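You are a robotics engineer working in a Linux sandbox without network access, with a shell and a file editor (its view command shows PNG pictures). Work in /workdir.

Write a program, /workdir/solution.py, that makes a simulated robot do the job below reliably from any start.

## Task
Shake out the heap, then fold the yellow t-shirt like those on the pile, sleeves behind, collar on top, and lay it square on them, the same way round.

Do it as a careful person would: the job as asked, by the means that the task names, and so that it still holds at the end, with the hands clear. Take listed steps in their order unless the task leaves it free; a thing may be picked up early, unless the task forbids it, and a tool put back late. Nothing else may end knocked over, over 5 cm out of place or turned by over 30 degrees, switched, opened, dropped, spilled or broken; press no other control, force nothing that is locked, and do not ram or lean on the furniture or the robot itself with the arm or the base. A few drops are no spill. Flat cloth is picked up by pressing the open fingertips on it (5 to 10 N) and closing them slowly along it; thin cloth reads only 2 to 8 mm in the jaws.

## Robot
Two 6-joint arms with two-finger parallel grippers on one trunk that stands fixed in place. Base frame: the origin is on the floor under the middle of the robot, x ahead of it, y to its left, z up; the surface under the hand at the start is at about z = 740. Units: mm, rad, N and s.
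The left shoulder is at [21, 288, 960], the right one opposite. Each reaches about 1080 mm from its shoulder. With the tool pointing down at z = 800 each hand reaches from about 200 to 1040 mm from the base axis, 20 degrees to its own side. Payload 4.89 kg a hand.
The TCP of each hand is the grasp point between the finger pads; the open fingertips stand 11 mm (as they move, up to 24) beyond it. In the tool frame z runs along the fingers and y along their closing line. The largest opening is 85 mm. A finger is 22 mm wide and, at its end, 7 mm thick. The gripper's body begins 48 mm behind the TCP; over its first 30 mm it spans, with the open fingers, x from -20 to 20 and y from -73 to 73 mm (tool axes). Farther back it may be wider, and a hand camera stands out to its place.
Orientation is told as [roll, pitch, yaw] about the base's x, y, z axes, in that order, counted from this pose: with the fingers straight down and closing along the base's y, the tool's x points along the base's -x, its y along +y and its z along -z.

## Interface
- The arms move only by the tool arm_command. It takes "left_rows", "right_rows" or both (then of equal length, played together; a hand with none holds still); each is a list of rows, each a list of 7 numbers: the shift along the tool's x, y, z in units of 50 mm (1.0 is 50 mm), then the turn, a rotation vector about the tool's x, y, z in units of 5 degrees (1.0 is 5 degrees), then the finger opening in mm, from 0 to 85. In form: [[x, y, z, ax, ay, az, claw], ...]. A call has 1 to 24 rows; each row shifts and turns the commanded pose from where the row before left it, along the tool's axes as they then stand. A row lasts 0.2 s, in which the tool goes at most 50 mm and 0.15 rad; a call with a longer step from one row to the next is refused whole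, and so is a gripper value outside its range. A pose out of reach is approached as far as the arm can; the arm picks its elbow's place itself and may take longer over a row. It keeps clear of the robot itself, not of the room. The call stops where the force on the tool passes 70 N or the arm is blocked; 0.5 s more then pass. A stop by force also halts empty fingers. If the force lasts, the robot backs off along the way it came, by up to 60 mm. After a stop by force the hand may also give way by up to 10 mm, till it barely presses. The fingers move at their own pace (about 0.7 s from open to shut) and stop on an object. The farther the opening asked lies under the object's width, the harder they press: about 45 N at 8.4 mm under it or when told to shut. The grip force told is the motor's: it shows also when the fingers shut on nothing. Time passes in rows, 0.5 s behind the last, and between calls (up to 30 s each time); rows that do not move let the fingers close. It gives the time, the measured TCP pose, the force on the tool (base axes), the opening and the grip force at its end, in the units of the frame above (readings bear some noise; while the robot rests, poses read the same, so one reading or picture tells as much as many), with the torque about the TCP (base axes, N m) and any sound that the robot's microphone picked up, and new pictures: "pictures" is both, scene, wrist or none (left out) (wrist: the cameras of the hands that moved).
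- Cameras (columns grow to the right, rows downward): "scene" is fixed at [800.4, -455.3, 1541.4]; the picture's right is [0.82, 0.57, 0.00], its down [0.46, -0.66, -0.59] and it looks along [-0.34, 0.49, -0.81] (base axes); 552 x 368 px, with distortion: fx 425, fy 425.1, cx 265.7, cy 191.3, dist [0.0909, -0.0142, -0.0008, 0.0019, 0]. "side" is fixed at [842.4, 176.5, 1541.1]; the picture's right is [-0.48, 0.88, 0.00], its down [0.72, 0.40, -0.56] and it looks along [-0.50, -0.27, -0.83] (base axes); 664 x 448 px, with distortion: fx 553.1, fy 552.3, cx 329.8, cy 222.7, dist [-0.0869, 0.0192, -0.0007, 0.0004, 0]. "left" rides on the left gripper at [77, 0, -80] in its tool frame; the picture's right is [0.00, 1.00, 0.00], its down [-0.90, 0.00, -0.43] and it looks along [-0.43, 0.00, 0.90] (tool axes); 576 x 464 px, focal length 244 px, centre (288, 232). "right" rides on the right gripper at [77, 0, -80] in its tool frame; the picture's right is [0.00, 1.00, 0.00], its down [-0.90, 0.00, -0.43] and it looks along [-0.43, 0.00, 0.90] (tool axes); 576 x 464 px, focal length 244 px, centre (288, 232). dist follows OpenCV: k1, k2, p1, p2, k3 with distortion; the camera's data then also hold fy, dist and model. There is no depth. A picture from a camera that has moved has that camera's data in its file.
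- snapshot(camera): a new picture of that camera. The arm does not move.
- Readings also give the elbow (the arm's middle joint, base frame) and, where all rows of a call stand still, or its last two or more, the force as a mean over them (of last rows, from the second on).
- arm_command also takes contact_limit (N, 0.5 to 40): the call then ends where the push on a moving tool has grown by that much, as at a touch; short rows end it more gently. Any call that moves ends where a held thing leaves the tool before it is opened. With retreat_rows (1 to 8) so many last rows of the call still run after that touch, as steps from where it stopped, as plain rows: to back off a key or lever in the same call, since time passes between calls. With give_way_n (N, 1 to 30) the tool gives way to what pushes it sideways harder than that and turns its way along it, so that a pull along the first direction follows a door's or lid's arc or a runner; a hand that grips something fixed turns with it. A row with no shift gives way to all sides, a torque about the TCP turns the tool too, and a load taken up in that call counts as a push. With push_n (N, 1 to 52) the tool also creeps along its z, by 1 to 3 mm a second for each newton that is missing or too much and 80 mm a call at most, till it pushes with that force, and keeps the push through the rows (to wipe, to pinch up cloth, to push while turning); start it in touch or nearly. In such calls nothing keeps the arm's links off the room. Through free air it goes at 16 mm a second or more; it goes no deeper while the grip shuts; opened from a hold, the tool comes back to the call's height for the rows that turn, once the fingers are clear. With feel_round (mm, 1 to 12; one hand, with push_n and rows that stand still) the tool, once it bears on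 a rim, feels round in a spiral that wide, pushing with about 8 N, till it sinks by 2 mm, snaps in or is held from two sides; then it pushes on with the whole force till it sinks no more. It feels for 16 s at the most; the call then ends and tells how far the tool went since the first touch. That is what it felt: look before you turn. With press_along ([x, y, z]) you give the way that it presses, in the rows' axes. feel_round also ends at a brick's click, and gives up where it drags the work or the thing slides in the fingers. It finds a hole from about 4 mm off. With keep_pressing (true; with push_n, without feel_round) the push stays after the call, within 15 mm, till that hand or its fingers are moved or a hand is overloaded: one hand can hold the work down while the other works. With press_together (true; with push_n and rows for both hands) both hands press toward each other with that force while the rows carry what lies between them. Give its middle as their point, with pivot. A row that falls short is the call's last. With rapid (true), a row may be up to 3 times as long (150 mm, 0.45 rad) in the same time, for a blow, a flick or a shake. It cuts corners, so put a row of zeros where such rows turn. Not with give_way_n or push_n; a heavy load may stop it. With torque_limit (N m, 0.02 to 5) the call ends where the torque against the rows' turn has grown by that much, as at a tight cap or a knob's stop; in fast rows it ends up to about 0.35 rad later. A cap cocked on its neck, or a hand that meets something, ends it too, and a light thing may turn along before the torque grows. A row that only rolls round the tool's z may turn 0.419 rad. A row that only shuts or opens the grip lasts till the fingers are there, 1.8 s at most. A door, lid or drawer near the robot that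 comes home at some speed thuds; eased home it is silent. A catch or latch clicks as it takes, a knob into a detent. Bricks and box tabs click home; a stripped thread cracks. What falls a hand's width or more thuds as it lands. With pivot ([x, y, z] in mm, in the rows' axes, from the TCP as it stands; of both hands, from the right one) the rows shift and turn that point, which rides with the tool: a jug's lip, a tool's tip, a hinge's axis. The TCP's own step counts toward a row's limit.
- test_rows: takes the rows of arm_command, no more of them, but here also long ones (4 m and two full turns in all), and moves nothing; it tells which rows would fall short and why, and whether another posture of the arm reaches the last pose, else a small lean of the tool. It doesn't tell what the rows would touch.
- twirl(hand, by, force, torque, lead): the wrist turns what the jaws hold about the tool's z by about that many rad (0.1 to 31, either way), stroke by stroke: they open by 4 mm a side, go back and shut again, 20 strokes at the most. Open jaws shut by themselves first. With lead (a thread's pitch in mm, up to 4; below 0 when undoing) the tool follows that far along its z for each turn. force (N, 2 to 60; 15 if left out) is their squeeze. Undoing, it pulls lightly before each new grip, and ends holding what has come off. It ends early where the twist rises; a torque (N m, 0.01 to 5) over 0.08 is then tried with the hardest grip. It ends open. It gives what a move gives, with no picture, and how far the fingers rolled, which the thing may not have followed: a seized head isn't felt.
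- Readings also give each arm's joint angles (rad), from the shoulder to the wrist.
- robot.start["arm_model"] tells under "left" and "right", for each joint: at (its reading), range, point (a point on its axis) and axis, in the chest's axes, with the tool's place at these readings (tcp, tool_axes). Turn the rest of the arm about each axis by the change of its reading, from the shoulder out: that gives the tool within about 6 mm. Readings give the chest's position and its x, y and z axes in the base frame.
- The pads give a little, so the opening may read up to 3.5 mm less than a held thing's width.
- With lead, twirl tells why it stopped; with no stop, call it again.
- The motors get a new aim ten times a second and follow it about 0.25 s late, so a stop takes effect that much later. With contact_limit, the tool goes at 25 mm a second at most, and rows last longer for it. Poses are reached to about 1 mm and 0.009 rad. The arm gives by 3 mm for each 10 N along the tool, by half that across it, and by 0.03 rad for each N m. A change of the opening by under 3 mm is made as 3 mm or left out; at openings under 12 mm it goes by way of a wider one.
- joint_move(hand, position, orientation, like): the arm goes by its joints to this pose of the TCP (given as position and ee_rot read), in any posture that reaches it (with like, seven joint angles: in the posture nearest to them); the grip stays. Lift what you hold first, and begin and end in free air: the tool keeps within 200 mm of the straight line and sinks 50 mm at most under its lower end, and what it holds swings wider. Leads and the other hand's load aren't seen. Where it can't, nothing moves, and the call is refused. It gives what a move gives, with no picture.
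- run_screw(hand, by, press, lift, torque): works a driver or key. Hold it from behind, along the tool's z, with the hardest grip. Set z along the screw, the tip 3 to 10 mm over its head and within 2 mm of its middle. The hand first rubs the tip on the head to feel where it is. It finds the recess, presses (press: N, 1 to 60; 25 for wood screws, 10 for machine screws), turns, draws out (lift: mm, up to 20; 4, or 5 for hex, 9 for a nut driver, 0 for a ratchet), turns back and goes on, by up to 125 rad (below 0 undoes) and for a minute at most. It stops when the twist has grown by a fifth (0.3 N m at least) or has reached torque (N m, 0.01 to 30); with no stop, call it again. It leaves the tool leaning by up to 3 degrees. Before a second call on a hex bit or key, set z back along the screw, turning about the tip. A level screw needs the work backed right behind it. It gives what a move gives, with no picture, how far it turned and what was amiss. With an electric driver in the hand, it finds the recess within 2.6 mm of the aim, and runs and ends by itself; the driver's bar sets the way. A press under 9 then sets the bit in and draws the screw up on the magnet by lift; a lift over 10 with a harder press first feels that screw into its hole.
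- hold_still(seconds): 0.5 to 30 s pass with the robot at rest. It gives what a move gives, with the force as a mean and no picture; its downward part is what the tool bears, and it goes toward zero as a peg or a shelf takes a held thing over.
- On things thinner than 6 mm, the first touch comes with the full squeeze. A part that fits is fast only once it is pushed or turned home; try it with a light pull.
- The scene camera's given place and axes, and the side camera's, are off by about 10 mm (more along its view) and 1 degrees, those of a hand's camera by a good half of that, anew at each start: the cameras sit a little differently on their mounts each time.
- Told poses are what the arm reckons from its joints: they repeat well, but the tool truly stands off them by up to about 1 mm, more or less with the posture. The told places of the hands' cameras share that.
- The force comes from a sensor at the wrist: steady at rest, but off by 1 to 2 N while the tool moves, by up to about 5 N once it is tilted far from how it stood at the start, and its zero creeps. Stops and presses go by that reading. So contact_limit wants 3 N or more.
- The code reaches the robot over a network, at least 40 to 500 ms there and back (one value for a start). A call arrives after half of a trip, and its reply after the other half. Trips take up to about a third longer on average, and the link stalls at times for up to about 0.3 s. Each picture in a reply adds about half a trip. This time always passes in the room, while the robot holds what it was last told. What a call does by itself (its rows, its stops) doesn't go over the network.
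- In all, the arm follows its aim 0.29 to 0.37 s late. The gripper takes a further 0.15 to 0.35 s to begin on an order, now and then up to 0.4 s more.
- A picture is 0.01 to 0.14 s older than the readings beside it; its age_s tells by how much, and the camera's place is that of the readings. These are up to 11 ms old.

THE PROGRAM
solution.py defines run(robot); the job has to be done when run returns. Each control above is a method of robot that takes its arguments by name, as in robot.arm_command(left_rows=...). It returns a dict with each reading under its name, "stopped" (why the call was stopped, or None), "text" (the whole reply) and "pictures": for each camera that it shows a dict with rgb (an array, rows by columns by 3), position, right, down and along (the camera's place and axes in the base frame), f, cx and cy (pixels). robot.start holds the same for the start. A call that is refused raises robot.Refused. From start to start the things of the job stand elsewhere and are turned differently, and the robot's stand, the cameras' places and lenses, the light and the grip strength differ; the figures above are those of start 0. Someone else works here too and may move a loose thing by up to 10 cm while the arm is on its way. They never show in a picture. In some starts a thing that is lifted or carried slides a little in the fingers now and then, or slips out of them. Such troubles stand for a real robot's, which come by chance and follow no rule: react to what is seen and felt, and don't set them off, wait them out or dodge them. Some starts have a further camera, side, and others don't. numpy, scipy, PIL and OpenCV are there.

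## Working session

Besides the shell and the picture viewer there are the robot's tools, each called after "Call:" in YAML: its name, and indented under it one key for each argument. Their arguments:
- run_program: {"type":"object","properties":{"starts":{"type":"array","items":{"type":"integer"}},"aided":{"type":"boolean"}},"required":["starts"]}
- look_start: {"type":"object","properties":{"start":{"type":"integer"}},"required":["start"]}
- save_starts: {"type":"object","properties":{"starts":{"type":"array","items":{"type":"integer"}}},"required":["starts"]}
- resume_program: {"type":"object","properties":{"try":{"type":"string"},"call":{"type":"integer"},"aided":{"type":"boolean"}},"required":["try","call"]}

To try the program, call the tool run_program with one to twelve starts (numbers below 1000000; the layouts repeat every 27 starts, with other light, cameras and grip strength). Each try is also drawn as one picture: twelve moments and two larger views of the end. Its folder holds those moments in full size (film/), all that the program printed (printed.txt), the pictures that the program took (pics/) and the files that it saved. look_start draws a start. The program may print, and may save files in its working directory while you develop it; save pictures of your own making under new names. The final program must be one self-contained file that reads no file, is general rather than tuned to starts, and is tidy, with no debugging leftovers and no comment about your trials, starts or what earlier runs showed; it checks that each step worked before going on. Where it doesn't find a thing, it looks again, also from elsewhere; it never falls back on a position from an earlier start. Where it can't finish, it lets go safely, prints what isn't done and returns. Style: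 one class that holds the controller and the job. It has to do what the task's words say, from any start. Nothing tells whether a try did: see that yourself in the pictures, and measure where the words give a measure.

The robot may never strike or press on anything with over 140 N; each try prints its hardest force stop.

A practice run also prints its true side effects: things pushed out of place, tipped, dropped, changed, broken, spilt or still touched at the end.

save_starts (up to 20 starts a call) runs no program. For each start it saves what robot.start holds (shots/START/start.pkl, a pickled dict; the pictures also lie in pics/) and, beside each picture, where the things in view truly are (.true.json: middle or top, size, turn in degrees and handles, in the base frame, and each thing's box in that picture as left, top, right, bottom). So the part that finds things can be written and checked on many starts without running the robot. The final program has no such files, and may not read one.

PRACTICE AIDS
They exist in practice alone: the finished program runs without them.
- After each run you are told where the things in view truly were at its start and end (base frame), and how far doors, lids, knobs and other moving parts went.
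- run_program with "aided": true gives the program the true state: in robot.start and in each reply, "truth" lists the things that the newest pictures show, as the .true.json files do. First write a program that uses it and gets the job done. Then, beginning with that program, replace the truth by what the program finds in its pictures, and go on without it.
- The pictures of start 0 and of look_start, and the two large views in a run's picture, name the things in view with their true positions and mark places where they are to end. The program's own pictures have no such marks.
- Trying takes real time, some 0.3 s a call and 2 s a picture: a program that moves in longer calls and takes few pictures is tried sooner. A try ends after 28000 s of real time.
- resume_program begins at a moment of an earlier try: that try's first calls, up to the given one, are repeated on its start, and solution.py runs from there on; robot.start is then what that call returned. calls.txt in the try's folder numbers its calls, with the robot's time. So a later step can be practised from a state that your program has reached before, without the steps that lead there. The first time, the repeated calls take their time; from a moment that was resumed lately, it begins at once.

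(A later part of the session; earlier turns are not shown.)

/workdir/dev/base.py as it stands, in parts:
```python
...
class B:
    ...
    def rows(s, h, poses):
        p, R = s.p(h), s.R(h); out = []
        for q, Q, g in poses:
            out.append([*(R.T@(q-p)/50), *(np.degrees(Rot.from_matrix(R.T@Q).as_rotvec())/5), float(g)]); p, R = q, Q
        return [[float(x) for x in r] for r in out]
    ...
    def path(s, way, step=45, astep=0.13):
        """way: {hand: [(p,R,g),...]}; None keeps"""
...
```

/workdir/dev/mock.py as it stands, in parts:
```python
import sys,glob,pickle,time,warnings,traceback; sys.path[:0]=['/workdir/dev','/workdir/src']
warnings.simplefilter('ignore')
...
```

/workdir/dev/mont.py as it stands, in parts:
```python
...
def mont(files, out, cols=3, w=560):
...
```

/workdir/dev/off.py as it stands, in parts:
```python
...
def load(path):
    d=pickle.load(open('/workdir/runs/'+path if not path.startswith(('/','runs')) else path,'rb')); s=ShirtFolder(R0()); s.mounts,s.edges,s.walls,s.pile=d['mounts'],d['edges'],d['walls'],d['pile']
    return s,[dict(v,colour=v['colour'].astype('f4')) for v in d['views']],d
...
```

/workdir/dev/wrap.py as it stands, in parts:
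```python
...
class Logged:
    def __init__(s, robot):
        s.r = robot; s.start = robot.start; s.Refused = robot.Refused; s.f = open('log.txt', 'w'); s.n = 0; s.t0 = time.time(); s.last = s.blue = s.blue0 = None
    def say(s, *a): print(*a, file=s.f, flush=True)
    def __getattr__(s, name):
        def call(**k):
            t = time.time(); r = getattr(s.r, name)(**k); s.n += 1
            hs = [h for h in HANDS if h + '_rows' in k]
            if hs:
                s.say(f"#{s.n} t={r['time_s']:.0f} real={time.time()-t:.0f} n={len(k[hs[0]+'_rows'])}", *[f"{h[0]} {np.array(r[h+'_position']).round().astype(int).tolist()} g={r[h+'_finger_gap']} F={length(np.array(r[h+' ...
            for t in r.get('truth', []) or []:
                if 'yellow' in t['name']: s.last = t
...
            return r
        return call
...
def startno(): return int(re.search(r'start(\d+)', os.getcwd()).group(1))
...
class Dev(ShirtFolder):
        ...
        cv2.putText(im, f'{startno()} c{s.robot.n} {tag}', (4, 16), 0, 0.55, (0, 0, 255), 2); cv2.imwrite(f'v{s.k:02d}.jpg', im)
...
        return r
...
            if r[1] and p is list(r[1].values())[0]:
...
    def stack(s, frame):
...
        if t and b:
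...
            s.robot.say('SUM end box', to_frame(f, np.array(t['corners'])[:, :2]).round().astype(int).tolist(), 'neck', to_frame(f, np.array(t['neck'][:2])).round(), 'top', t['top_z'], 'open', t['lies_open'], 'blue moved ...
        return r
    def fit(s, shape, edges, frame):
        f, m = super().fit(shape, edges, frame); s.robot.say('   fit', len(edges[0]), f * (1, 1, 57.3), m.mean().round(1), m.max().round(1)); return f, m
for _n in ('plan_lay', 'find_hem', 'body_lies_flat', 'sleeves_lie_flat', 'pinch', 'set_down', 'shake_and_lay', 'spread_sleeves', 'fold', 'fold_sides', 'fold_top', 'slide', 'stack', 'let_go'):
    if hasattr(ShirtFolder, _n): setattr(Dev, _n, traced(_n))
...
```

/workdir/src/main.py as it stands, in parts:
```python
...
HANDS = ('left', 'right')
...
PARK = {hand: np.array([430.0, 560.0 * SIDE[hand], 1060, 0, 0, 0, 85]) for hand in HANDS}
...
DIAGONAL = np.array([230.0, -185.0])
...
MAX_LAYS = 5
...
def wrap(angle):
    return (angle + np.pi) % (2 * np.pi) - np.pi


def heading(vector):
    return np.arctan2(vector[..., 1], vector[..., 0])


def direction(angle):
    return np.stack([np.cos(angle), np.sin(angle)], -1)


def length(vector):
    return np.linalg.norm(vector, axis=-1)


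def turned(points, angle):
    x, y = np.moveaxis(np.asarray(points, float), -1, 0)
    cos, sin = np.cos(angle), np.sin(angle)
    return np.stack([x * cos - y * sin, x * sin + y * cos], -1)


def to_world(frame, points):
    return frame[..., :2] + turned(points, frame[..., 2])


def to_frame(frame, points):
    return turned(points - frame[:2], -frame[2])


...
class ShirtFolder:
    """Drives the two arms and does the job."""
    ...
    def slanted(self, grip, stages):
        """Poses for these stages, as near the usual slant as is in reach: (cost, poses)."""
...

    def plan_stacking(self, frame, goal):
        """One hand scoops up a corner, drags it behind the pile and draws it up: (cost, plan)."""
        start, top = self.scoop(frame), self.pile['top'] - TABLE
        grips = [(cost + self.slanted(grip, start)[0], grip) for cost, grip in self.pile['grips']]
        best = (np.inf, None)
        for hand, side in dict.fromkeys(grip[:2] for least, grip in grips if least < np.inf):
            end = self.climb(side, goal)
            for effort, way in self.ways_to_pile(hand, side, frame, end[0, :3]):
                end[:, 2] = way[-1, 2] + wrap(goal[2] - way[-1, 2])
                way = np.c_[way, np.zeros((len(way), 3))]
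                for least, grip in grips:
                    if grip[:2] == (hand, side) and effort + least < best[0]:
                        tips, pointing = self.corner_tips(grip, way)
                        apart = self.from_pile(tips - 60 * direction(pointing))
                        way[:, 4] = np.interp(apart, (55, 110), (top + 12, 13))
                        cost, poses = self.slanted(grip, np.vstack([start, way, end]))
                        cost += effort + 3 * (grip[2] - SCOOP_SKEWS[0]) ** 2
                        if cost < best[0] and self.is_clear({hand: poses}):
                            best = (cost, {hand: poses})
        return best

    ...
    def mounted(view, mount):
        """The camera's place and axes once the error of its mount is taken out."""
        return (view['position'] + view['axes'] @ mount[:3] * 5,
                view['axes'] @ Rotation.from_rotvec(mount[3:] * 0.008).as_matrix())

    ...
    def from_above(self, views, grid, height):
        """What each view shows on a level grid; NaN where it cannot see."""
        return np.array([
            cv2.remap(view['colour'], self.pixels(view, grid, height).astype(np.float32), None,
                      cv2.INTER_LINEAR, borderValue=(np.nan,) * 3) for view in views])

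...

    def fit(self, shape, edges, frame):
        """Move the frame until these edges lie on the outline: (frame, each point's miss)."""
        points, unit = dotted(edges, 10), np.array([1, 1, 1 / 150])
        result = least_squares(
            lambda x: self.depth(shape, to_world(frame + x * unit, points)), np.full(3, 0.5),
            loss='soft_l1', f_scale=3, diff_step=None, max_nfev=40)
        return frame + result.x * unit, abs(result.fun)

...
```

```bash
cd /workdir; python3 - <<'E'
s=open('dev/wrap.py').read()
def rep(a,b):
    global s
    assert s.count(a)==1,(a,s.count(a)); s=s.replace(a,b)
rep("                if 'yellow' in t['name']: s.last = t\n","                if 'yellow' in t['name']: s.last = t\n                elif 'blue' in t['name']: s.blue = t; s.blue0 = s.blue0 or t\n")
rep("s.last = None\n","s.last = s.blue = s.blue0 = None\n")
i=s.index("    def plan_stacking"); j=s.index("    def fit(")
s=s[:i]+'''    def slanted(s, grip, st):
        r = super().slanted(grip, st)
        if len(st) > 20: s.tried.append((r[1], grip, st))
        return r
    def plan_stacking(s, *a):
        s.tried = []; r = super().plan_stacking(*a); txt = ''
        for p, g, st in s.tried:
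            if r[1] and p is list(r[1].values())[0]:
                c = to_world(st[3:19, :3], (111, 0)); d = turned(np.diff(c, axis=0), -st[4:19, 2]); push = np.maximum(0, d @ (DIAGONAL * (1, g[1])) / length(DIAGONAL)).sum()
                txt = f' {g} lean {length(p[:, 4:6]).min():.1f} far {length(d).sum():.0f} push {push:.0f} spin {np.degrees(np.diff(st[3:19, 2]).sum()):.0f}'
        s.robot.say('SUM stacking', round(r[0], 1), txt); return r
    def find_packet(s, frame):
        f, size = super().find_packet(frame); t = s.robot.last
        s.robot.say('SUM packet', size, t and to_frame(f, np.array(t['corners'])[:, :2]).round().astype(int).tolist(), t and t['top_z']); return f, size
    def stack(s, frame):
        r = super().stack(frame); t, b = s.robot.last, s.robot.blue
        if isinstance(r, dict): s.robot.say('SUM seen', to_frame(s.pile['frame'], r['frame'][:2]), np.degrees(wrap(r['frame'][2] - s.pile['frame'][2])).round(1), r['size'], r['top'])
        if t and b:
            f = np.r_[b['centre'][:2], np.radians(b.get('yaw_deg', b.get('yaw', 0)) + 90)]; f[2] += np.pi * (abs(wrap(f[2] - s.pile['frame'][2])) > 2); f[:2] = to_world(f, (-114.5, 0))
            s.robot.say('SUM end box', to_frame(f, np.array(t['corners'])[:, :2]).round().astype(int).tolist(), 'neck', to_frame(f, np.array(t['neck'][:2])).round(), 'top', t['top_z'], 'open', t['lies_open'], 'blue moved', length(np.array(b['centre']) - s.robot.blue0['centre']).round())
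        return r
'''+s[j:]
open('dev/wrap.py','w').write(s)
E
cat > dev/v12.py <<'E'
STARTS = [405, 407, 418, 409, 424, 426, 410, 412, 417, 423, 427, 415]
def variant(cls):
    global HEM_HOLD, SOLO_FIRST, MAX_LAYS, HEM_INSET
    i = STARTS.index(startno()); MAX_LAYS = 4
    HEM_HOLD, HEM_INSET = [(14, -2), (7, -2), (9, 3)][i % 3]
    SOLO_FIRST = int(startno() in (407, 424, 423))
    class V(cls):
        def run(s):
            s.robot.say('SUM variant', HEM_HOLD, HEM_INSET, SOLO_FIRST); super().run()
    return V
E
cat > dev/rows.sh <<'E'
#!/bin/bash
# rows.sh run first last width starts... : one row of pictures per start, and the SUM lines
cd /workdir; python3 - "$@" <<'P'
import sys,glob,cv2,numpy as np; sys.path.insert(0,'dev'); from mont import mont
run,a,b,w=sys.argv[1],int(sys.argv[2]),int(sys.argv[3]),int(sys.argv[4]); rows=[]
for d in [f'runs/{run}_start{n}' for n in sys.argv[5:]] or sorted(glob.glob(f'runs/{run}_*')):
    f=sorted(glob.glob(d+'/v[0-9]*.jpg'))[a:b or None]
    if f: mont(f,'tmp/r.jpg',min(len(f),2000//w),w); rows.append(cv2.imread('tmp/r.jpg'))
W=max(r.shape[1] for r in rows); cv2.imwrite('tmp/v.jpg',np.vstack([np.pad(r,((0,3),(0,W-r.shape[1]),(0,0))) for r in rows]))
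P
E
cat src/main.py dev/wrap.py dev/v12.py > solution.py; python3 -c "import ast;ast.parse(open('solution.py').read())"; python3 -c "
import json,glob
print(json.load(open(glob.glob('shots/0/pics/*scene*.true.json')[0])))" | cut -c1-900
```

```text
{'time_s': 0.0, 'things': [{'name': 'yellow tie-dyed t-shirt', 'centre': [654.0, -61.0, 774.0], 'corners': [[583.0, 26.0, 776.0], [687.0, -177.0, 744.0], [729.0, -145.0, 747.0], [646.0, 64.0, 751.0]], 'top_z': 857.0, 'own_corners': [[732.0, -80.0, 742.0], [661.0, -67.0, 741.0], [642.0, 48.0, 741.0], [680.0, -151.0, 741.0]], 'lies_open': 0.2, 'neck': [580.0, -8.0, 748.0], 'box': [275, 199, 357, 310]}, {'name': 'folded blue t-shirt', 'centre': [402.0, -516.0, 771.0], 'size': [189.0, 229.0, 21.0], 'yaw': -105.0, 'tilt': 0, 'foot_top_z': [761.0, 782.0], 'box': [-26, 300, 124, 388]}, {'name': 'folded pink t-shirt', 'centre': [407.0, -520.0, 750.0], 'size': [189.0, 229.0, 21.0], 'yaw': -106.0, 'tilt': 0, 'foot_top_z': [738.0, 762.0], 'box': [70, 304, 129, 385]}]}
```

Call:
run_program:
  starts: [405,407,418,409,424,426,410,412,417,423,427,415]
  aided: true

```text
start 405: the program ran to its end; ended at 289 s after 136 calls; force stops 0; side effects: none; picture: runs/040_start405/film.png
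truly, at the start (base frame, mm): yellow tie-dyed t-shirt middle [654.0, -61.0, 774.0], its own corners (two of the hem, then the upper outer ends) [[732.0, -80.0, 742.0], [661.0, -67.0, 741.0], [642.0, 48.0, 741.0], [680.0, -151.0, 741.0]], the middle of its top edge [580.0, -8.0, 748.0], 20% lying open; folded blue t-shirt middle [402.0, -516.0, 771.0], turned -105.0 degrees; folded pink t-shirt middle [407.0, -520.0, 750.0], turned -106.0 degrees
truly, at the end (base frame, mm): yellow tie-dyed t-shirt middle [389.0, -527.0, 799.0], its own corners (two of the hem, then the upper outer ends) [[449.0, -523.0, 811.0], [383.0, -613.0, 802.0], [388.0, -568.0, 797.0], [376.0, -459.0, 800.0]], the middle of its top edge [429.0, -635.0, 797.0], 20% lying open; folded blue t-shirt middle [400.0, -517.0, 771.0], turned -107.0 degrees; folded pink t-shirt middle [406.0, -520.0, 750.0], turned -107.0 degrees

start 407: the program ran to its end; ended at 266 s after 123 calls; force stops 0; side effects: none; picture: runs/040_start407/film.png
truly, at the start (base frame, mm): yellow tie-dyed t-shirt middle [561.0, 484.0, 774.0], its own corners (two of the hem, then the upper outer ends) [[552.0, 564.0, 742.0], [564.0, 492.0, 741.0], [464.0, 434.0, 741.0], [636.0, 539.0, 741.0]], the middle of its top edge [538.0, 396.0, 748.0], 20% lying open
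truly, at the end (base frame, mm): yellow tie-dyed t-shirt middle [737.0, 343.0, 755.0], its own corners (two of the hem, then the upper outer ends) [[838.0, 379.0, 744.0], [784.0, 267.0, 748.0], [713.0, 249.0, 750.0], [710.0, 420.0, 746.0]], the middle of its top edge [864.0, 295.0, 743.0], 35% lying open; folded blue t-shirt middle [1017.0, 303.0, 771.0], turned -5.0 degrees; folded pink t-shirt middle [1015.0, 312.0, 750.0], turned -5.0 degrees
Not done: the pile is out of reach

start 418: the program ran to its end; ended at 273 s after 124 calls; force stops 0; side effects: none; picture: runs/040_start418/film.png
truly, at the start (base frame, mm): yellow tie-dyed t-shirt middle [527.0, 395.0, 774.0], its own corners (two of the hem, then the upper outer ends) [[607.0, 391.0, 742.0], [534.0, 390.0, 741.0], [493.0, 499.0, 741.0], [570.0, 312.0, 741.0]], the middle of its top edge [443.0, 431.0, 748.0], 20% lying open; folded blue t-shirt middle [345.0, -94.0, 771.0], turned -85.0 degrees; folded pink t-shirt middle [354.0, -89.0, 750.0], turned -86.0 degrees
truly, at the end (base frame, mm): yellow tie-dyed t-shirt middle [327.0, -99.0, 793.0], its own corners (two of the hem, then the upper outer ends) [[394.0, -88.0, 798.0], [411.0, -145.0, 790.0], [309.0, -126.0, 787.0], [314.0, -17.0, 790.0]], the middle of its top edge [466.0, -95.0, 783.0], 34% lying open

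start 409: the program ran to its end; ended at 363 s after 162 calls; force stops 0; side effects: none; picture: runs/040_start409/film.png
truly, at the start (base frame, mm): yellow tie-dyed t-shirt middle [709.0, 17.0, 774.0], its own corners (two of the hem, then the upper outer ends) [[762.0, 77.0, 742.0], [718.0, 20.0, 741.0], [607.0, 55.0, 741.0], [801.0, -2.0, 741.0]], the middle of its top edge [629.0, -25.0, 748.0], 20% lying open
truly, at the end (base frame, mm): yellow tie-dyed t-shirt middle [951.0, -428.0, 794.0], its own corners (two of the hem, then the upper outer ends) [[976.0, -346.0, 792.0], [1026.0, -421.0, 790.0], [991.0, -463.0, 791.0], [957.0, -360.0, 791.0]], the middle of its top edge [1053.0, -354.0, 782.0], 31% lying open

start 424: the program ran to its end; ended at 336 s after 143 calls; force stops 0; side effects: none; picture: runs/040_start424/film.png
truly, at the start (base frame, mm): yellow tie-dyed t-shirt middle [815.0, -88.0, 774.0], its own corners (two of the hem, then the upper outer ends) [[882.0, -43.0, 742.0], [824.0, -87.0, 741.0], [726.0, -24.0, 741.0], [899.0, -129.0, 741.0]], the middle of its top edge [726.0, -108.0, 748.0], 20% lying open; folded blue t-shirt middle [958.0, -506.0, 771.0], turned -28.0 degrees
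truly, at the end (base frame, mm): yellow tie-dyed t-shirt middle [951.0, -508.0, 794.0], its own corners (two of the hem, then the upper outer ends) [[931.0, -429.0, 793.0], [1006.0, -469.0, 792.0], [978.0, -520.0, 797.0], [930.0, -449.0, 794.0]], the middle of its top edge [1006.0, -396.0, 778.0], 31% lying open

start 426: the program ran to its end; ended at 336 s after 156 calls; force stops 0; side effects: none; picture: runs/040_start426/film.png
truly, at the start (base frame, mm): yellow tie-dyed t-shirt middle [510.0, 443.0, 774.0], its own corners (two of the hem, then the upper outer ends) [[475.0, 516.0, 742.0], [510.0, 452.0, 741.0], [434.0, 364.0, 741.0], [563.0, 520.0, 741.0]], the middle of its top edge [517.0, 353.0, 748.0], 20% lying open
truly, at the end (base frame, mm): yellow tie-dyed t-shirt middle [559.0, 408.0, 747.0], its own corners (two of the hem, then the upper outer ends) [[777.0, 422.0, 753.0], [772.0, 331.0, 750.0], [479.0, 376.0, 760.0], [456.0, 466.0, 761.0]], the middle of its top edge [362.0, 427.0, 742.0], 56% lying open
Not done: the shoulders could not be pinched

start 410: the program ran to its end; ended at 263 s after 130 calls; force stops 0; side effects: none; picture: runs/040_start410/film.png
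truly, at the start (base frame, mm): yellow tie-dyed t-shirt middle [646.0, 0.0, 774.0], its own corners (two of the hem, then the upper outer ends) [[704.0, 55.0, 742.0], [655.0, 2.0, 741.0], [548.0, 46.0, 741.0], [736.0, -26.0, 741.0]], the middle of its top edge [563.0, -36.0, 748.0], 20% lying open
truly, at the end (base frame, mm): yellow tie-dyed t-shirt middle [836.0, -433.0, 793.0], its own corners (two of the hem, then the upper outer ends) [[818.0, -346.0, 789.0], [897.0, -408.0, 791.0], [853.0, -411.0, 798.0], [761.0, -417.0, 794.0]], the middle of its top edge [917.0, -316.0, 784.0], 34% lying open

start 412: the program ran to its end; ended at 239 s after 122 calls; force stops 0; side effects: none; picture: runs/040_start412/film.png
truly, at the start (base frame, mm): yellow tie-dyed t-shirt middle [691.0, 26.0, 774.0], its own corners (two of the hem, then the upper outer ends) [[771.0, 35.0, 742.0], [699.0, 23.0, 741.0], [641.0, 123.0, 741.0], [747.0, -49.0, 741.0]], the middle of its top edge [603.0, 49.0, 748.0], 20% lying open; folded blue t-shirt middle [473.0, -422.0, 771.0], turned -82.0 degrees
truly, at the end (base frame, mm): yellow tie-dyed t-shirt middle [452.0, -398.0, 792.0], its own corners (two of the hem, then the upper outer ends) [[501.0, -357.0, 789.0], [521.0, -445.0, 792.0], [507.0, -440.0, 799.0], [462.0, -364.0, 801.0]], the middle of its top edge [580.0, -353.0, 780.0], 33% lying open; folded blue t-shirt middle [472.0, -424.0, 771.0], turned -81.0 degrees; folded pink t-shirt middle [480.0, -416.0, 750.0], turned -82.0 degrees

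start 417: the program ran to its end; ended at 317 s after 150 calls; force stops 0; side effects: none; picture: runs/040_start417/film.png
truly, at the start (base frame, mm): yellow tie-dyed t-shirt middle [577.0, -72.0, 774.0], its own corners (two of the hem, then the upper outer ends) [[657.0, -79.0, 742.0], [585.0, -77.0, 741.0], [547.0, 33.0, 741.0], [617.0, -157.0, 741.0]], the middle of its top edge [495.0, -32.0, 748.0], 20% lying open
truly, at the end (base frame, mm): yellow tie-dyed t-shirt middle [399.0, -575.0, 786.0], its own corners (two of the hem, then the upper outer ends) [[455.0, -511.0, 789.0], [444.0, -624.0, 787.0], [419.0, -613.0, 783.0], [338.0, -479.0, 749.0]], the middle of its top edge [539.0, -541.0, 754.0], 36% lying open

start 423: the program ran to its end; ended at 358 s after 156 calls; force stops 0; side effects: none; picture: runs/040_start423/film.png
truly, at the start (base frame, mm): yellow tie-dyed t-shirt middle [486.0, 470.0, 774.0], its own corners (two of the hem, then the upper outer ends) [[510.0, 546.0, 742.0], [492.0, 476.0, 741.0], [376.0, 464.0, 741.0], [577.0, 490.0, 741.0]], the middle of its top edge [429.0, 399.0, 748.0], 20% lying open
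truly, at the end (base frame, mm): yellow tie-dyed t-shirt middle [931.0, 310.0, 802.0], its own corners (two of the hem, then the upper outer ends) [[926.0, 338.0, 822.0], [996.0, 336.0, 808.0], [950.0, 370.0, 798.0], [926.0, 296.0, 814.0]], the middle of its top edge [1043.0, 317.0, 807.0], 21% lying open

start 427: the program ran to its end; ended at 252 s after 129 calls; force stops 0; side effects: none; picture: runs/040_start427/film.png
truly, at the start (base frame, mm): yellow tie-dyed t-shirt middle [648.0, 6.0, 774.0], its own corners (two of the hem, then the upper outer ends) [[718.0, 47.0, 742.0], [657.0, 7.0, 741.0], [563.0, 75.0, 741.0], [730.0, -39.0, 741.0]], the middle of its top edge [559.0, -9.0, 748.0], 20% lying open
truly, at the end (base frame, mm): yellow tie-dyed t-shirt middle [880.0, -427.0, 794.0], its own corners (two of the hem, then the upper outer ends) [[924.0, -380.0, 789.0], [943.0, -449.0, 789.0], [924.0, -492.0, 803.0], [902.0, -372.0, 791.0]], the middle of its top edge [992.0, -373.0, 779.0], 31% lying open

start 415: the program ran to its end; ended at 338 s after 141 calls; force stops 0; side effects: none; picture: runs/040_start415/film.png
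truly, at the start (base frame, mm): yellow tie-dyed t-shirt middle [705.0, 51.0, 774.0], its own corners (two of the hem, then the upper outer ends) [[777.0, 86.0, 742.0], [714.0, 51.0, 741.0], [626.0, 126.0, 741.0], [782.0, -1.0, 741.0]], the middle of its top edge [614.0, 43.0, 748.0], 20% lying open
truly, at the end (base frame, mm): yellow tie-dyed t-shirt middle [912.0, -402.0, 794.0], its own corners (two of the hem, then the upper outer ends) [[938.0, -324.0, 789.0], [978.0, -390.0, 794.0], [946.0, -417.0, 798.0], [888.0, -350.0, 800.0]], the middle of its top edge [1013.0, -332.0, 781.0], 31% lying open
```

```bash
cd /workdir; for d in runs/040*; do echo == $d $(( ${d##*start} % 27 )); grep -h "^SUM\|^END\|Error" $d/log.txt | cut -c1-200; done; python3 - <<'E'
import sys,glob,cv2,numpy as np; sys.path.insert(0,'dev'); from mont import mont
fs=[]
for d in sorted(glob.glob('runs/040*')):
    f=sorted(glob.glob(d+'/v[0-9]*.jpg'))
    for k in (-4,-3,-1):
        im=cv2.imread(f[k]); c=im[90:390,90:390] if k!=-4 else im; c=cv2.resize(c,(330,330),interpolation=cv2.INTER_AREA); cv2.putText(c,d[-3:],(4,320),0,0.6,(0,0,255),2); fs.append(c)
cv2.imwrite('tmp/v.jpg',np.vstack([np.hstack(fs[i:i+6]) for i in range(0,len(fs),6)]))
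E
```

```text
== runs/040_start405 0
SUM variant 14 -2 0
SUM packet [220.2 199.4] [[218, 78], [14, 106], [2, -102], [215, -93]] 786.0
SUM stacking 10.2  ('right', 1, 1.2, 1) lean 0.7 far 797 push 249 spin 167
END real 1815
== runs/040_start407 2
SUM variant 7 -2 1
SUM packet [220.2 221.1] [[221, -101], [182, 95], [0, 95], [17, -121]] 796.0
SUM stacking inf 
END real 1419
== runs/040_start409 4
SUM variant 14 -2 0
SUM packet [211.5 187.1] [[208, 94], [0, 101], [3, -96], [222, -78]] 775.0
SUM stacking 5.8  ('right', -1, 0.3, 1) lean 0.8 far 598 push 128 spin 172
END real 1981
== runs/040_start410 5
SUM variant 14 -2 0
SUM packet [229.4 202.5] [[218, 86], [12, 109], [4, -97], [216, -95]] 787.0
SUM stacking 4.4  ('right', -1, 0.9, -1) lean 0.5 far 320 push 1 spin -141
END real 1606
== runs/040_start412 7
SUM variant 7 -2 0
SUM packet [225.6 190.4] [[3, 91], [6, -91], [219, -94], [222, 85]] 779.0
SUM stacking 1.3  ('right', -1, 0.9, -1) lean 0.7 far 160 push 0 spin 5
END real 1528
== runs/040_start415 10
SUM variant 9 3 0
SUM packet [213.2 194.3] [[216, -97], [216, 85], [6, 103], [-4, -94]] 777.0
SUM stacking 3.2  ('right', -1, 0.6, -1) lean 0.8 far 360 push 103 spin 104
END real 1953
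== runs/040_start417 12
SUM variant 9 3 0
SUM packet [222.9 256.5] [[195, 84], [6, 98], [31, -139], [209, -98]] 793.0
SUM stacking 3.3  ('right', -1, 1.2, -1) lean 0.8 far 335 push 0 spin -168
END real 1797
== runs/040_start418 13
SUM variant 9 3 0
SUM packet [229.3 226.5] [[201, 118], [16, 106], [4, -92], [222, -84]] 789.0
SUM stacking 6.9  ('left', 1, 1.2, -1) lean 0.4 far 592 push 3 spin -163
END real 1684
== runs/040_start423 18
SUM variant 14 -2 1
SUM packet [218.8 191. ] [[218, -90], [215, 93], [7, 99], [1, -103]] 779.0
SUM stacking 7.2  ('left', 1, 0.6, 1) lean 0.8 far 661 push 274 spin 91
END real 1992
== runs/040_start424 19
SUM variant 7 -2 1
SUM packet [217.4 192.4] [[212, 105], [9, 103], [1, -95], [228, -75]] 776.0
SUM stacking 8.4  ('right', -1, -0.3, 1) lean 0.7 far 416 push 23 spin 213
END real 1853
== runs/040_start426 21
SUM variant 9 3 0
END real 1808
== runs/040_start427 22
SUM variant 7 -2 0
SUM packet [218.3 177.7] [[219, 91], [-3, 94], [4, -88], [222, -83]] 779.0
SUM stacking 7.8  ('right', 1, 0.6, -1) lean 0.8 far 1030 push 234 spin -165
END real 1697
```

View /workdir/tmp/v.jpg

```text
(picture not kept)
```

```bash
cd /workdir; sed -i "s/'slide', 'stack', 'let_go'/'slide', 'let_go'/" dev/wrap.py
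grep -h "^pile" runs/040_start407/log.txt runs/040_start423/log.txt; tail -32 runs/040_start426/log.txt | cut -c1-190; cat > dev/upright.py <<'E'
import sys,glob,pickle,warnings; sys.path[:0]=['/workdir/dev','/workdir/src']; warnings.simplefilter('ignore')
from main import *
def load(f):
    d=pickle.load(open(f,'rb')); s=ShirtFolder.__new__(ShirtFolder); s.mounts,s.edges,s.walls,s.pile=d['mounts'],d['edges'],d['walls'],d['pile']; s.random=np.random.default_rng(0); s.pose={h:PARK[h].copy() for h in HANDS}
    return s,[dict(v,colour=v['colour'].astype('f4')) for v in d['views']],d
def upright(f,frame,a=(-30,470),u=260,z=745,cell=1.25):
    s,views,d=load(f); A,U=np.meshgrid(np.arange(a[1],a[0],-cell),np.arange(u,-u,-cell),indexing='ij'); g=to_world(frame,np.stack([A,U],-1)); L=s.from_above(views,g,z)
    w=np.array([1/(length(g-s.mounted(v,s.mounts[v['hand']])[0][:2])+30)**6 for v in views])[...,None]*~np.isnan(L)
    im=np.nan_to_num(np.nansum(L*w,0)/w.sum(0)).clip(0,255).astype('u1')[...,::-1].copy()
    for x in (94.5,-94.5): im[::4,int((u-x)/cell)]=(255,0,0)
    cv2.putText(im,f[5:8]+f[14:17]+f[-8:-4],(4,16),0,0.55,(0,0,255),2); return im
def frames(d):
    "shirt frame after each look, from the log"
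    out={};k=0
    import re
    for l in open(d+'/log.txt'):
        if l.startswith('   T') : pass
    return out
E
python3 - <<'E'
import sys; sys.path.insert(0,'/workdir/dev')
from upright import *
rows=[]
for n in (417,418,407,410,412,427):
    fs=sorted(glob.glob(f'runs/040_start{n}/v*.pkl')); T=[pickle.load(open(f,'rb'))['truth'] for f in fs]
    k=max(i for i,t in enumerate(T) if t and t['lies_open']>0.88); t=T[k]; o=np.array(t['own_corners'])[:,:2]; m=o[:2].mean(0); fr=np.r_[m,heading(np.array(t['neck'][:2])-m)]
    ks=[k,k+1,max(i for i,t in enumerate(T) if t and t['lies_open']>0.5)]
    ims=[]
    for j in ks:
        t=T[j]; nk=np.array(t['neck'][:2]); f2=np.r_[nk-430*direction(fr[2]),fr[2]]
        ims.append(upright(fs[j],f2,u=250 if j<ks[2] else 140,cell=1.3))
    rows.append(np.hstack(ims))
cv2.imwrite('tmp/v.jpg',np.vstack([np.hstack(rows[i:i+2]) for i in (0,2,4)]))
E
```

```text
pile (array([973., 322.]), np.float64(90.0), array([224., 186.]), np.float64(772.0)) edges [ 936.3 -359.5 -141.3 2607. ]
pile (array([1016.6,  298.8]), np.float64(86.0), array([224.3, 193.3]), np.float64(772.0)) edges [ 936.3 -359.5 -141.3 2607. ]
pile (array([899., 320.]), np.float64(90.0), array([222., 186.]), np.float64(774.0)) edges [ 935.6 -264.5 -140.6 2527. ]
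pile (array([916.7, 304.7]), np.float64(80.5), array([223.6, 202.2]), np.float64(774.0)) edges [ 935.6 -264.5 -140.6 2527. ]
#129 t=276 real=4 n=12 l [583, 334, 1135] g=85.1 F=1 r [430, -560, 1084] g=85.1 F=1 rapid 
   T [[790, 408, 753], [782, 318, 750], [492, 371, 760], [477, 460, 760], [376, 428, 742]] box [[776, 268], [805, 461], [398, 505], [379, 339]] 781.0 0.56
   fit 4 [792.6 368.9 171.7] 4.5 11.9
> fold (after call 131)
> pinch (after call 131)
#132 t=283 real=6 n=18 l [410, 499, 905] g=36.1 F=1 r [388, 350, 909] g=36.4 F=0 rapid 
#133 t=286 real=19 n=5 l [410, 504, 769] g=36.1 F=2 r [388, 356, 774] g=36.4 F=1 
#134 t=289 real=56 n=4 l [411, 504, 768] g=0.0 F=7 r [390, 357, 768] g=4.5 F=7 push_n 
#135 t=292 real=37 n=1 l [411, 504, 769] g=36.1 F=2 r [390, 358, 769] g=36.4 F=1 
#136 t=294 real=15 n=4 l [409, 498, 904] g=36.1 F=1 r [382, 348, 902] g=36.4 F=0 
< pinch False
#137 t=299 real=5 n=18 l [579, 461, 1133] g=85.1 F=1 r [437, -560, 1085] g=85.1 F=1 rapid 
#140 t=304 real=4 n=12 l [575, 341, 1135] g=85.1 F=1 r [430, -560, 1084] g=85.1 F=1 rapid 
   T [[784, 413, 753], [777, 323, 750], [486, 373, 760], [467, 463, 761], [371, 427, 742]] box [[772, 272], [799, 466], [397, 510], [373, 344]] 782.0 0.56
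   fit 4 [788.  373.5 172.1] 4.6 11.8
> fold (after call 142)
> pinch (after call 142)
#143 t=312 real=6 n=18 l [403, 505, 904] g=36.4 F=1 r [386, 356, 907] g=36.1 F=0 rapid 
#144 t=313 real=6 n=5 l [402, 505, 769] g=36.7 F=2 r [386, 356, 772] g=36.1 F=0 
#145 t=316 real=32 n=4 l [402, 504, 768] g=0.0 F=7 r [387, 357, 768] g=4.8 F=7 push_n 
#146 t=319 real=34 n=1 l [402, 504, 770] g=36.1 F=1 r [387, 357, 769] g=36.1 F=0 
#147 t=321 real=13 n=4 l [403, 506, 904] g=36.1 F=1 r [384, 354, 902] g=36.1 F=1 
< pinch False
#148 t=326 real=6 n=18 l [574, 465, 1133] g=85.1 F=0 r [432, -560, 1085] g=85.1 F=1 rapid 
#151 t=331 real=4 n=12 l [571, 344, 1133] g=85.1 F=1 r [429, -560, 1084] g=85.1 F=1 rapid 
   T [[777, 422, 753], [772, 331, 750], [479, 376, 760], [456, 466, 761], [362, 427, 742]] box [[767, 280], [791, 474], [387, 511], [368, 342]] 782.0 0.56
   fit 4 [781.2 381.7 173.3] 4.6 11.8
> let_go (after call 153)
#154 t=334 real=1 n=1 l [571, 344, 1133] g=85.1 F=1 r [429, -560, 1084] g=85.1 F=1 
#155 t=335 real=1 n=1 l [571, 344, 1133] g=85.1 F=1 r [429, -560, 1084] g=85.1 F=1 
#156 t=336 real=1 n=1 l [571, 344, 1133] g=85.1 F=1 r [429, -560, 1084] g=85.1 F=1 
END real 1808
```

View /workdir/tmp/v.jpg

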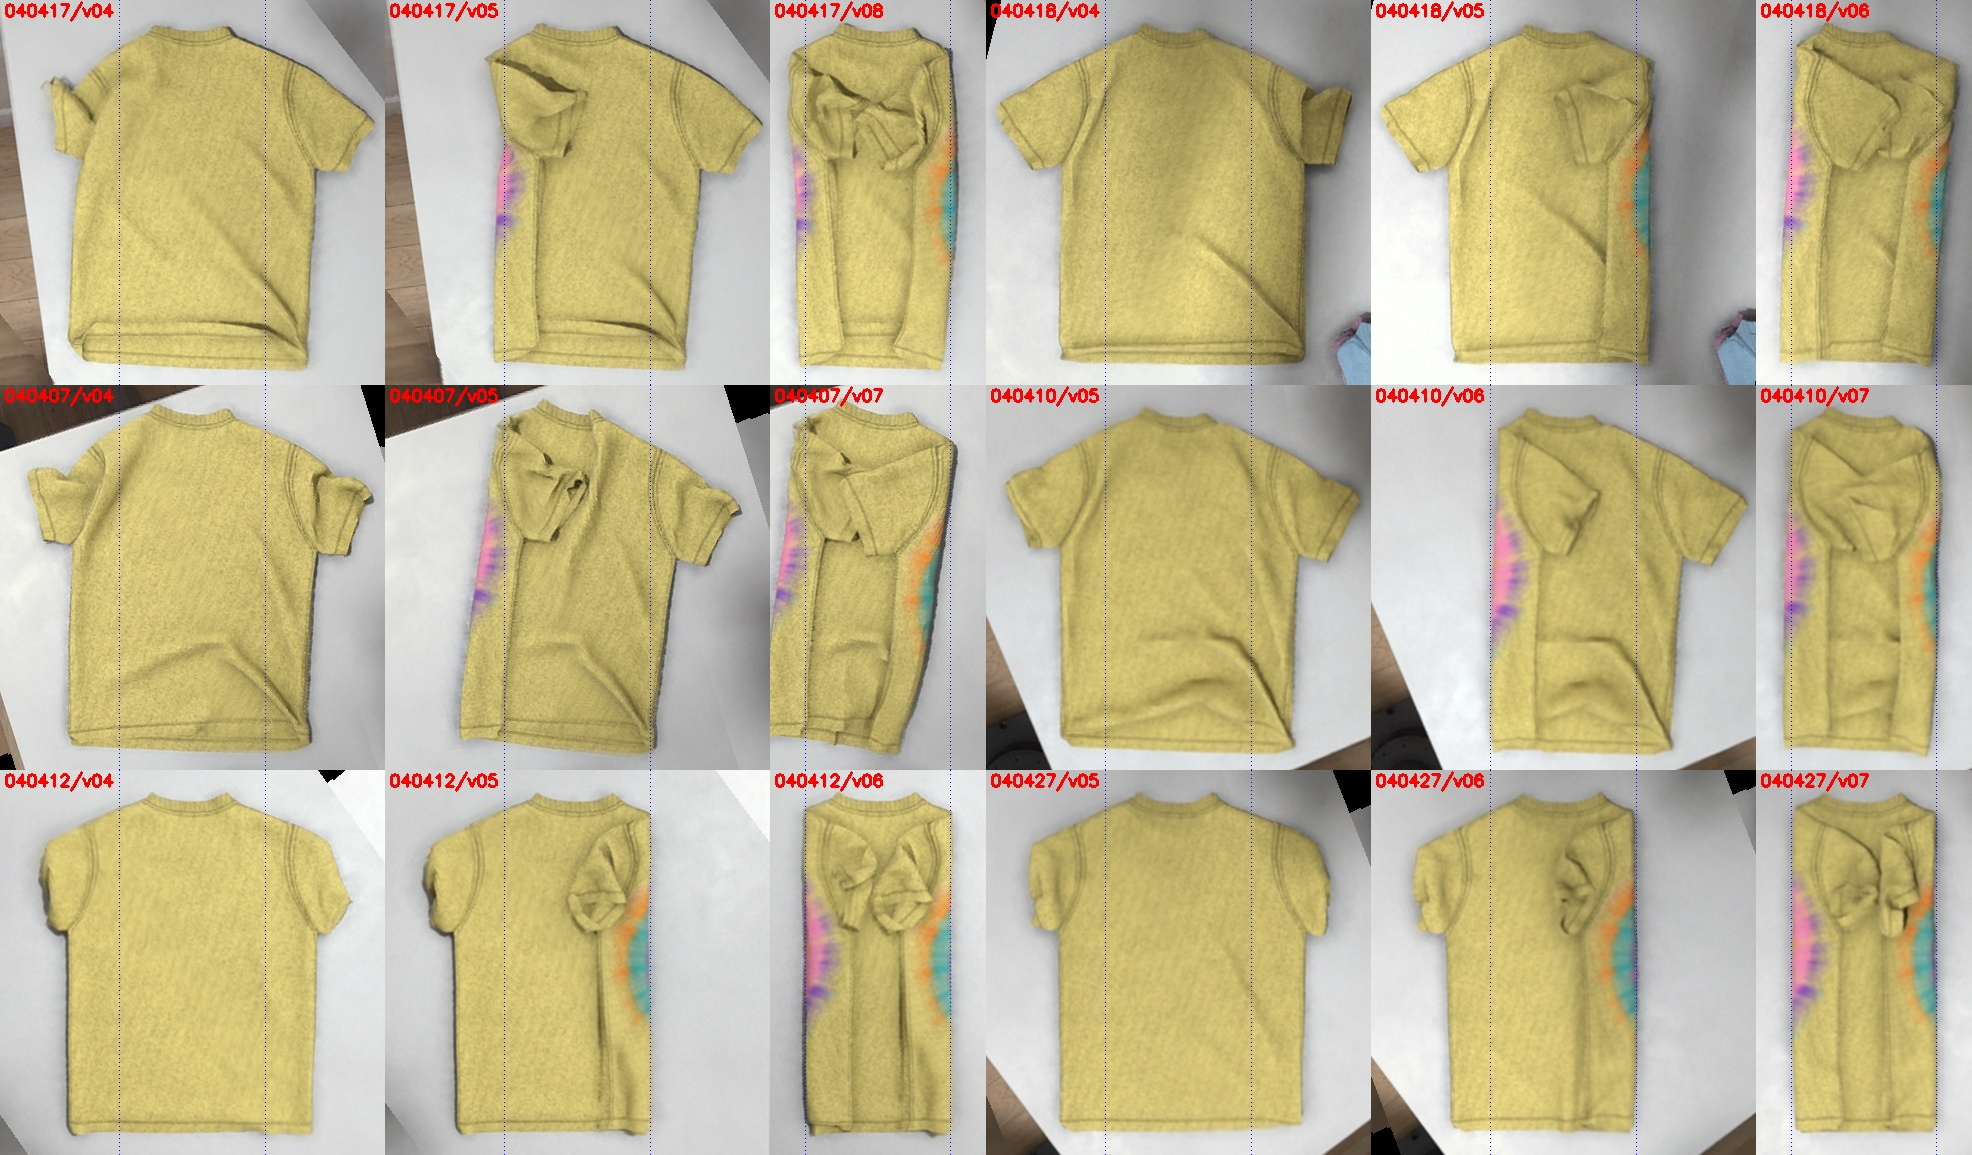

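```bash
cd /workdir; python3 - <<'E'
import sys; sys.path.insert(0,'/workdir/dev')
from upright import *
rows=[]
for n in (405,409,415,423,424,426):
    fs=sorted(glob.glob(f'runs/040_start{n}/v*.pkl')); T=[pickle.load(open(f,'rb'))['truth'] for f in fs]
    print(n,[t and t['lies_open'] for t in T],[l[:60] for l in open(f'runs/040_start{n}/log.txt') if l.startswith('< (')])
    k=max(i for i,t in enumerate(T) if t and t['lies_open']>0.88); t=T[k]; o=np.array(t['own_corners'])[:,:2]; m=o[:2].mean(0); fr=np.r_[m,heading(np.array(t['neck'][:2])-m)]
    ks=[k,k+1,max(i for i,t in enumerate(T) if t and t['lies_open']>0.5)]
    ims=[]
    for j in ks:
        t=T[j]; nk=np.array(t['neck'][:2]); h=heading(nk-np.array(t['own_corners'])[:2,:2].mean(0)) if j==ks[2] else fr[2]; f2=np.r_[nk-430*direction(h),h]
        ims.append(upright(fs[j],f2,u=250 if j<ks[2] else 140,cell=1.3))
    rows.append(np.hstack(ims))
cv2.imwrite('tmp/v.jpg',np.vstack([np.hstack(rows[i:i+2]) for i in (0,2,4)]))
E
ls runs/040_start405/film runs/040_start423/film; tail -22 runs/040_start423/log.txt | cut -c1-200;  tail -16 runs/040_start405/log.txt | cut -c1-200
```

```text
405 [0.2, 0.2, 0.67, 0.87, 0.9, 0.7, 0.56, 0.32, 0.32, 0.2] ['< ([False, True], False, False) (array([ 485., -350.,   70.]', '< ([np.True_], True, True) (array([ 385., -175.,    0.]), np', '< ([np.False_], True, True) (array([ 385., -175.,    0.]), n']
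409 [0.2, 0.2, 0.65, 0.65, 0.95, 0.96, 0.96, 0.77, 0.57, 0.57, 0.3, 0.3, 0.31] ['< ([False, True], False, False) (array([860., -25., 220.]), ', '< ([np.False_], True, True) (array([ 785., -300.,  100.]), n']
415 [0.2, 0.2, 0.65, 0.65, 0.96, 0.76, 0.57, 0.57, 0.31, 0.31, 0.31] ['< ([False, True], False, False) (array([835.,  25., 210.]), ', '< ([np.False_], True, True) (array([ 735., -250.,  110.]), n']
423 [0.2, 0.2, 0.62, 0.62, 0.93, 0.74, 0.59, 0.57, 0.55, 0.31, 0.31, 0.21] ['< ([False, True], False, False) (array([510., 500., 270.]), ', '< ([np.False_], True, True) (array([735., 325., 170.]), np.f']
424 [0.2, 0.2, 0.63, 0.63, 0.92, 0.75, 0.59, 0.58, 0.32, 0.32, 0.31] ['< ([False, True], False, False) (array([ 835., -100.,  220.]', '< ([np.False_], True, True) (array([ 560., -325.,   40.]), n']
426 [0.2, 0.2, 0.64, 0.64, 0.96, 0.76, 0.68, 0.57, 0.54, 0.56, 0.56, 0.56] ['< ([False, True], False, False) (array([560., 500., 270.]), ', '< ([np.False_], True, True) (array([785., 350., 170.]), np.f']
runs/040_start405/film:
00_0s.png
01_18s.png
02_30s.png
03_60s.png
04_81s.png
05_112s.png
06_128s.png
07_155s.png
08_185s.png
09_220s.png
10_246s.png
11_289s.png

runs/040_start423/film:
00_0s.png
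01_19s.png
02_38s.png
03_71s.png
04_90s.png
05_106s.png
06_147s.png
07_177s.png
08_211s.png
09_264s.png
10_314s.png
11_358s.png
   T [[737, 400, 749], [720, 309, 751], [657, 279, 758], [694, 386, 754], [788, 324, 742]] box [[767, 244], [797, 424], [593, 468], [551, 271]] 779.0 0.31
   fit 4 [568.5 372.1 349.5] 3.6 10.6
SUM packet [218.8 191. ] [[218, -90], [215, 93], [7, 99], [1, -103]] 779.0
#135 t=307 real=2 n=3 l [818, 270, 1134] g=85.2 F=1 r [430, -560, 1085] g=84.8 F=1 rapid 
#138 t=312 real=4 n=12 l [831, 388, 1134] g=85.2 F=0 r [430, -560, 1084] g=84.8 F=0 rapid 
   T [[737, 400, 749], [720, 309, 751], [657, 279, 758], [694, 386, 754], [788, 324, 742]] box [[767, 244], [797, 424], [593, 468], [551, 271]] 779.0 0.31
pile (array([916.7, 304.7]), np.float64(80.5), array([223.6, 202.2]), np.float64(774.0)) edges [ 935.6 -264.5 -140.6 2527. ]
SUM stacking 7.2  ('left', 1, 0.6, 1) lean 0.8 far 661 push 274 spin 91
#141 t=318 real=4 n=12 l [562, 488, 896] g=46.4 F=2 r [430, -560, 1084] g=84.8 F=1 rapid 
#142 t=320 real=2 n=4 l [562, 488, 776] g=46.0 F=3 
#143 t=322 real=14 n=6 l [598, 453, 776] g=46.4 F=2 
#144 t=324 real=20 n=1 l [598, 453, 770] g=6.0 F=3 
#145 t=330 real=62 n=24 l [674, 596, 770] g=5.6 F=3 
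#146 t=336 real=54 n=24 l [1017, 448, 808] g=5.6 F=1 
#147 t=340 real=88 n=16 l [820, 225, 812] g=5.6 F=4 
#148 t=342 real=30 n=1 l [819, 225, 818] g=29.6 F=2 
#149 t=345 real=16 n=6 l [780, 184, 909] g=29.6 F=2 
#150 t=347 real=2 n=6 l [815, 257, 1133] g=85.2 F=1 r [430, -560, 1084] g=84.8 F=0 rapid 
#153 t=353 real=4 n=12 l [831, 377, 1134] g=85.2 F=0 r [430, -560, 1084] g=84.8 F=0 rapid 
   T [[926, 338, 822], [996, 336, 808], [950, 370, 798], [926, 296, 814], [1043, 317, 807]] box [[832, 215], [1086, 343], [1066, 365], [853, 370]] 840.0 0.21
#156 t=358 real=3 n=6 l [432, 562, 1082] g=85.2 F=1 r [430, -560, 1083] g=84.8 F=0 rapid 
END real 1992
SUM stacking 10.2  ('right', 1, 1.2, 1) lean 0.7 far 797 push 249 spin 167
#120 t=253 real=7 n=24 l [430, 560, 1084] g=84.8 F=1 r [522, -313, 897] g=46.5 F=4 rapid 
#121 t=254 real=6 n=4 r [523, -314, 777] g=46.5 F=4 
#122 t=256 real=34 n=6 r [505, -267, 776] g=46.5 F=4 
#123 t=258 real=27 n=1 r [506, -267, 769] g=9.6 F=4 
#124 t=263 real=103 n=24 r [782, -344, 772] g=8.2 F=5 
#125 t=269 real=107 n=24 r [679, -449, 770] g=7.9 F=5 
#126 t=274 real=95 n=24 r [344, -426, 832] g=7.9 F=4 
#127 t=275 real=19 n=2 r [335, -412, 808] g=7.9 F=5 
#128 t=277 real=21 n=1 r [334, -412, 814] g=30.0 F=4 
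#129 t=279 real=23 n=7 r [326, -359, 908] g=30.0 F=3 
#130 t=281 real=3 n=6 l [431, 560, 1084] g=84.8 F=1 r [458, -596, 1133] g=85.1 F=1 rapid 
#133 t=285 real=3 n=12 l [431, 560, 1084] g=84.8 F=1 r [490, -478, 1134] g=85.1 F=1 rapid 
   T [[449, -523, 811], [383, -613, 802], [388, -568, 797], [376, -459, 800], [429, -635, 797]] box [[316, -418], [384, -678], [453, -602], [482, -481]] 840.0 0.2
#136 t=288 real=2 n=6 l [430, 559, 1084] g=84.8 F=1 r [429, -560, 1084] g=85.1 F=1 rapid 
END real 1815
```

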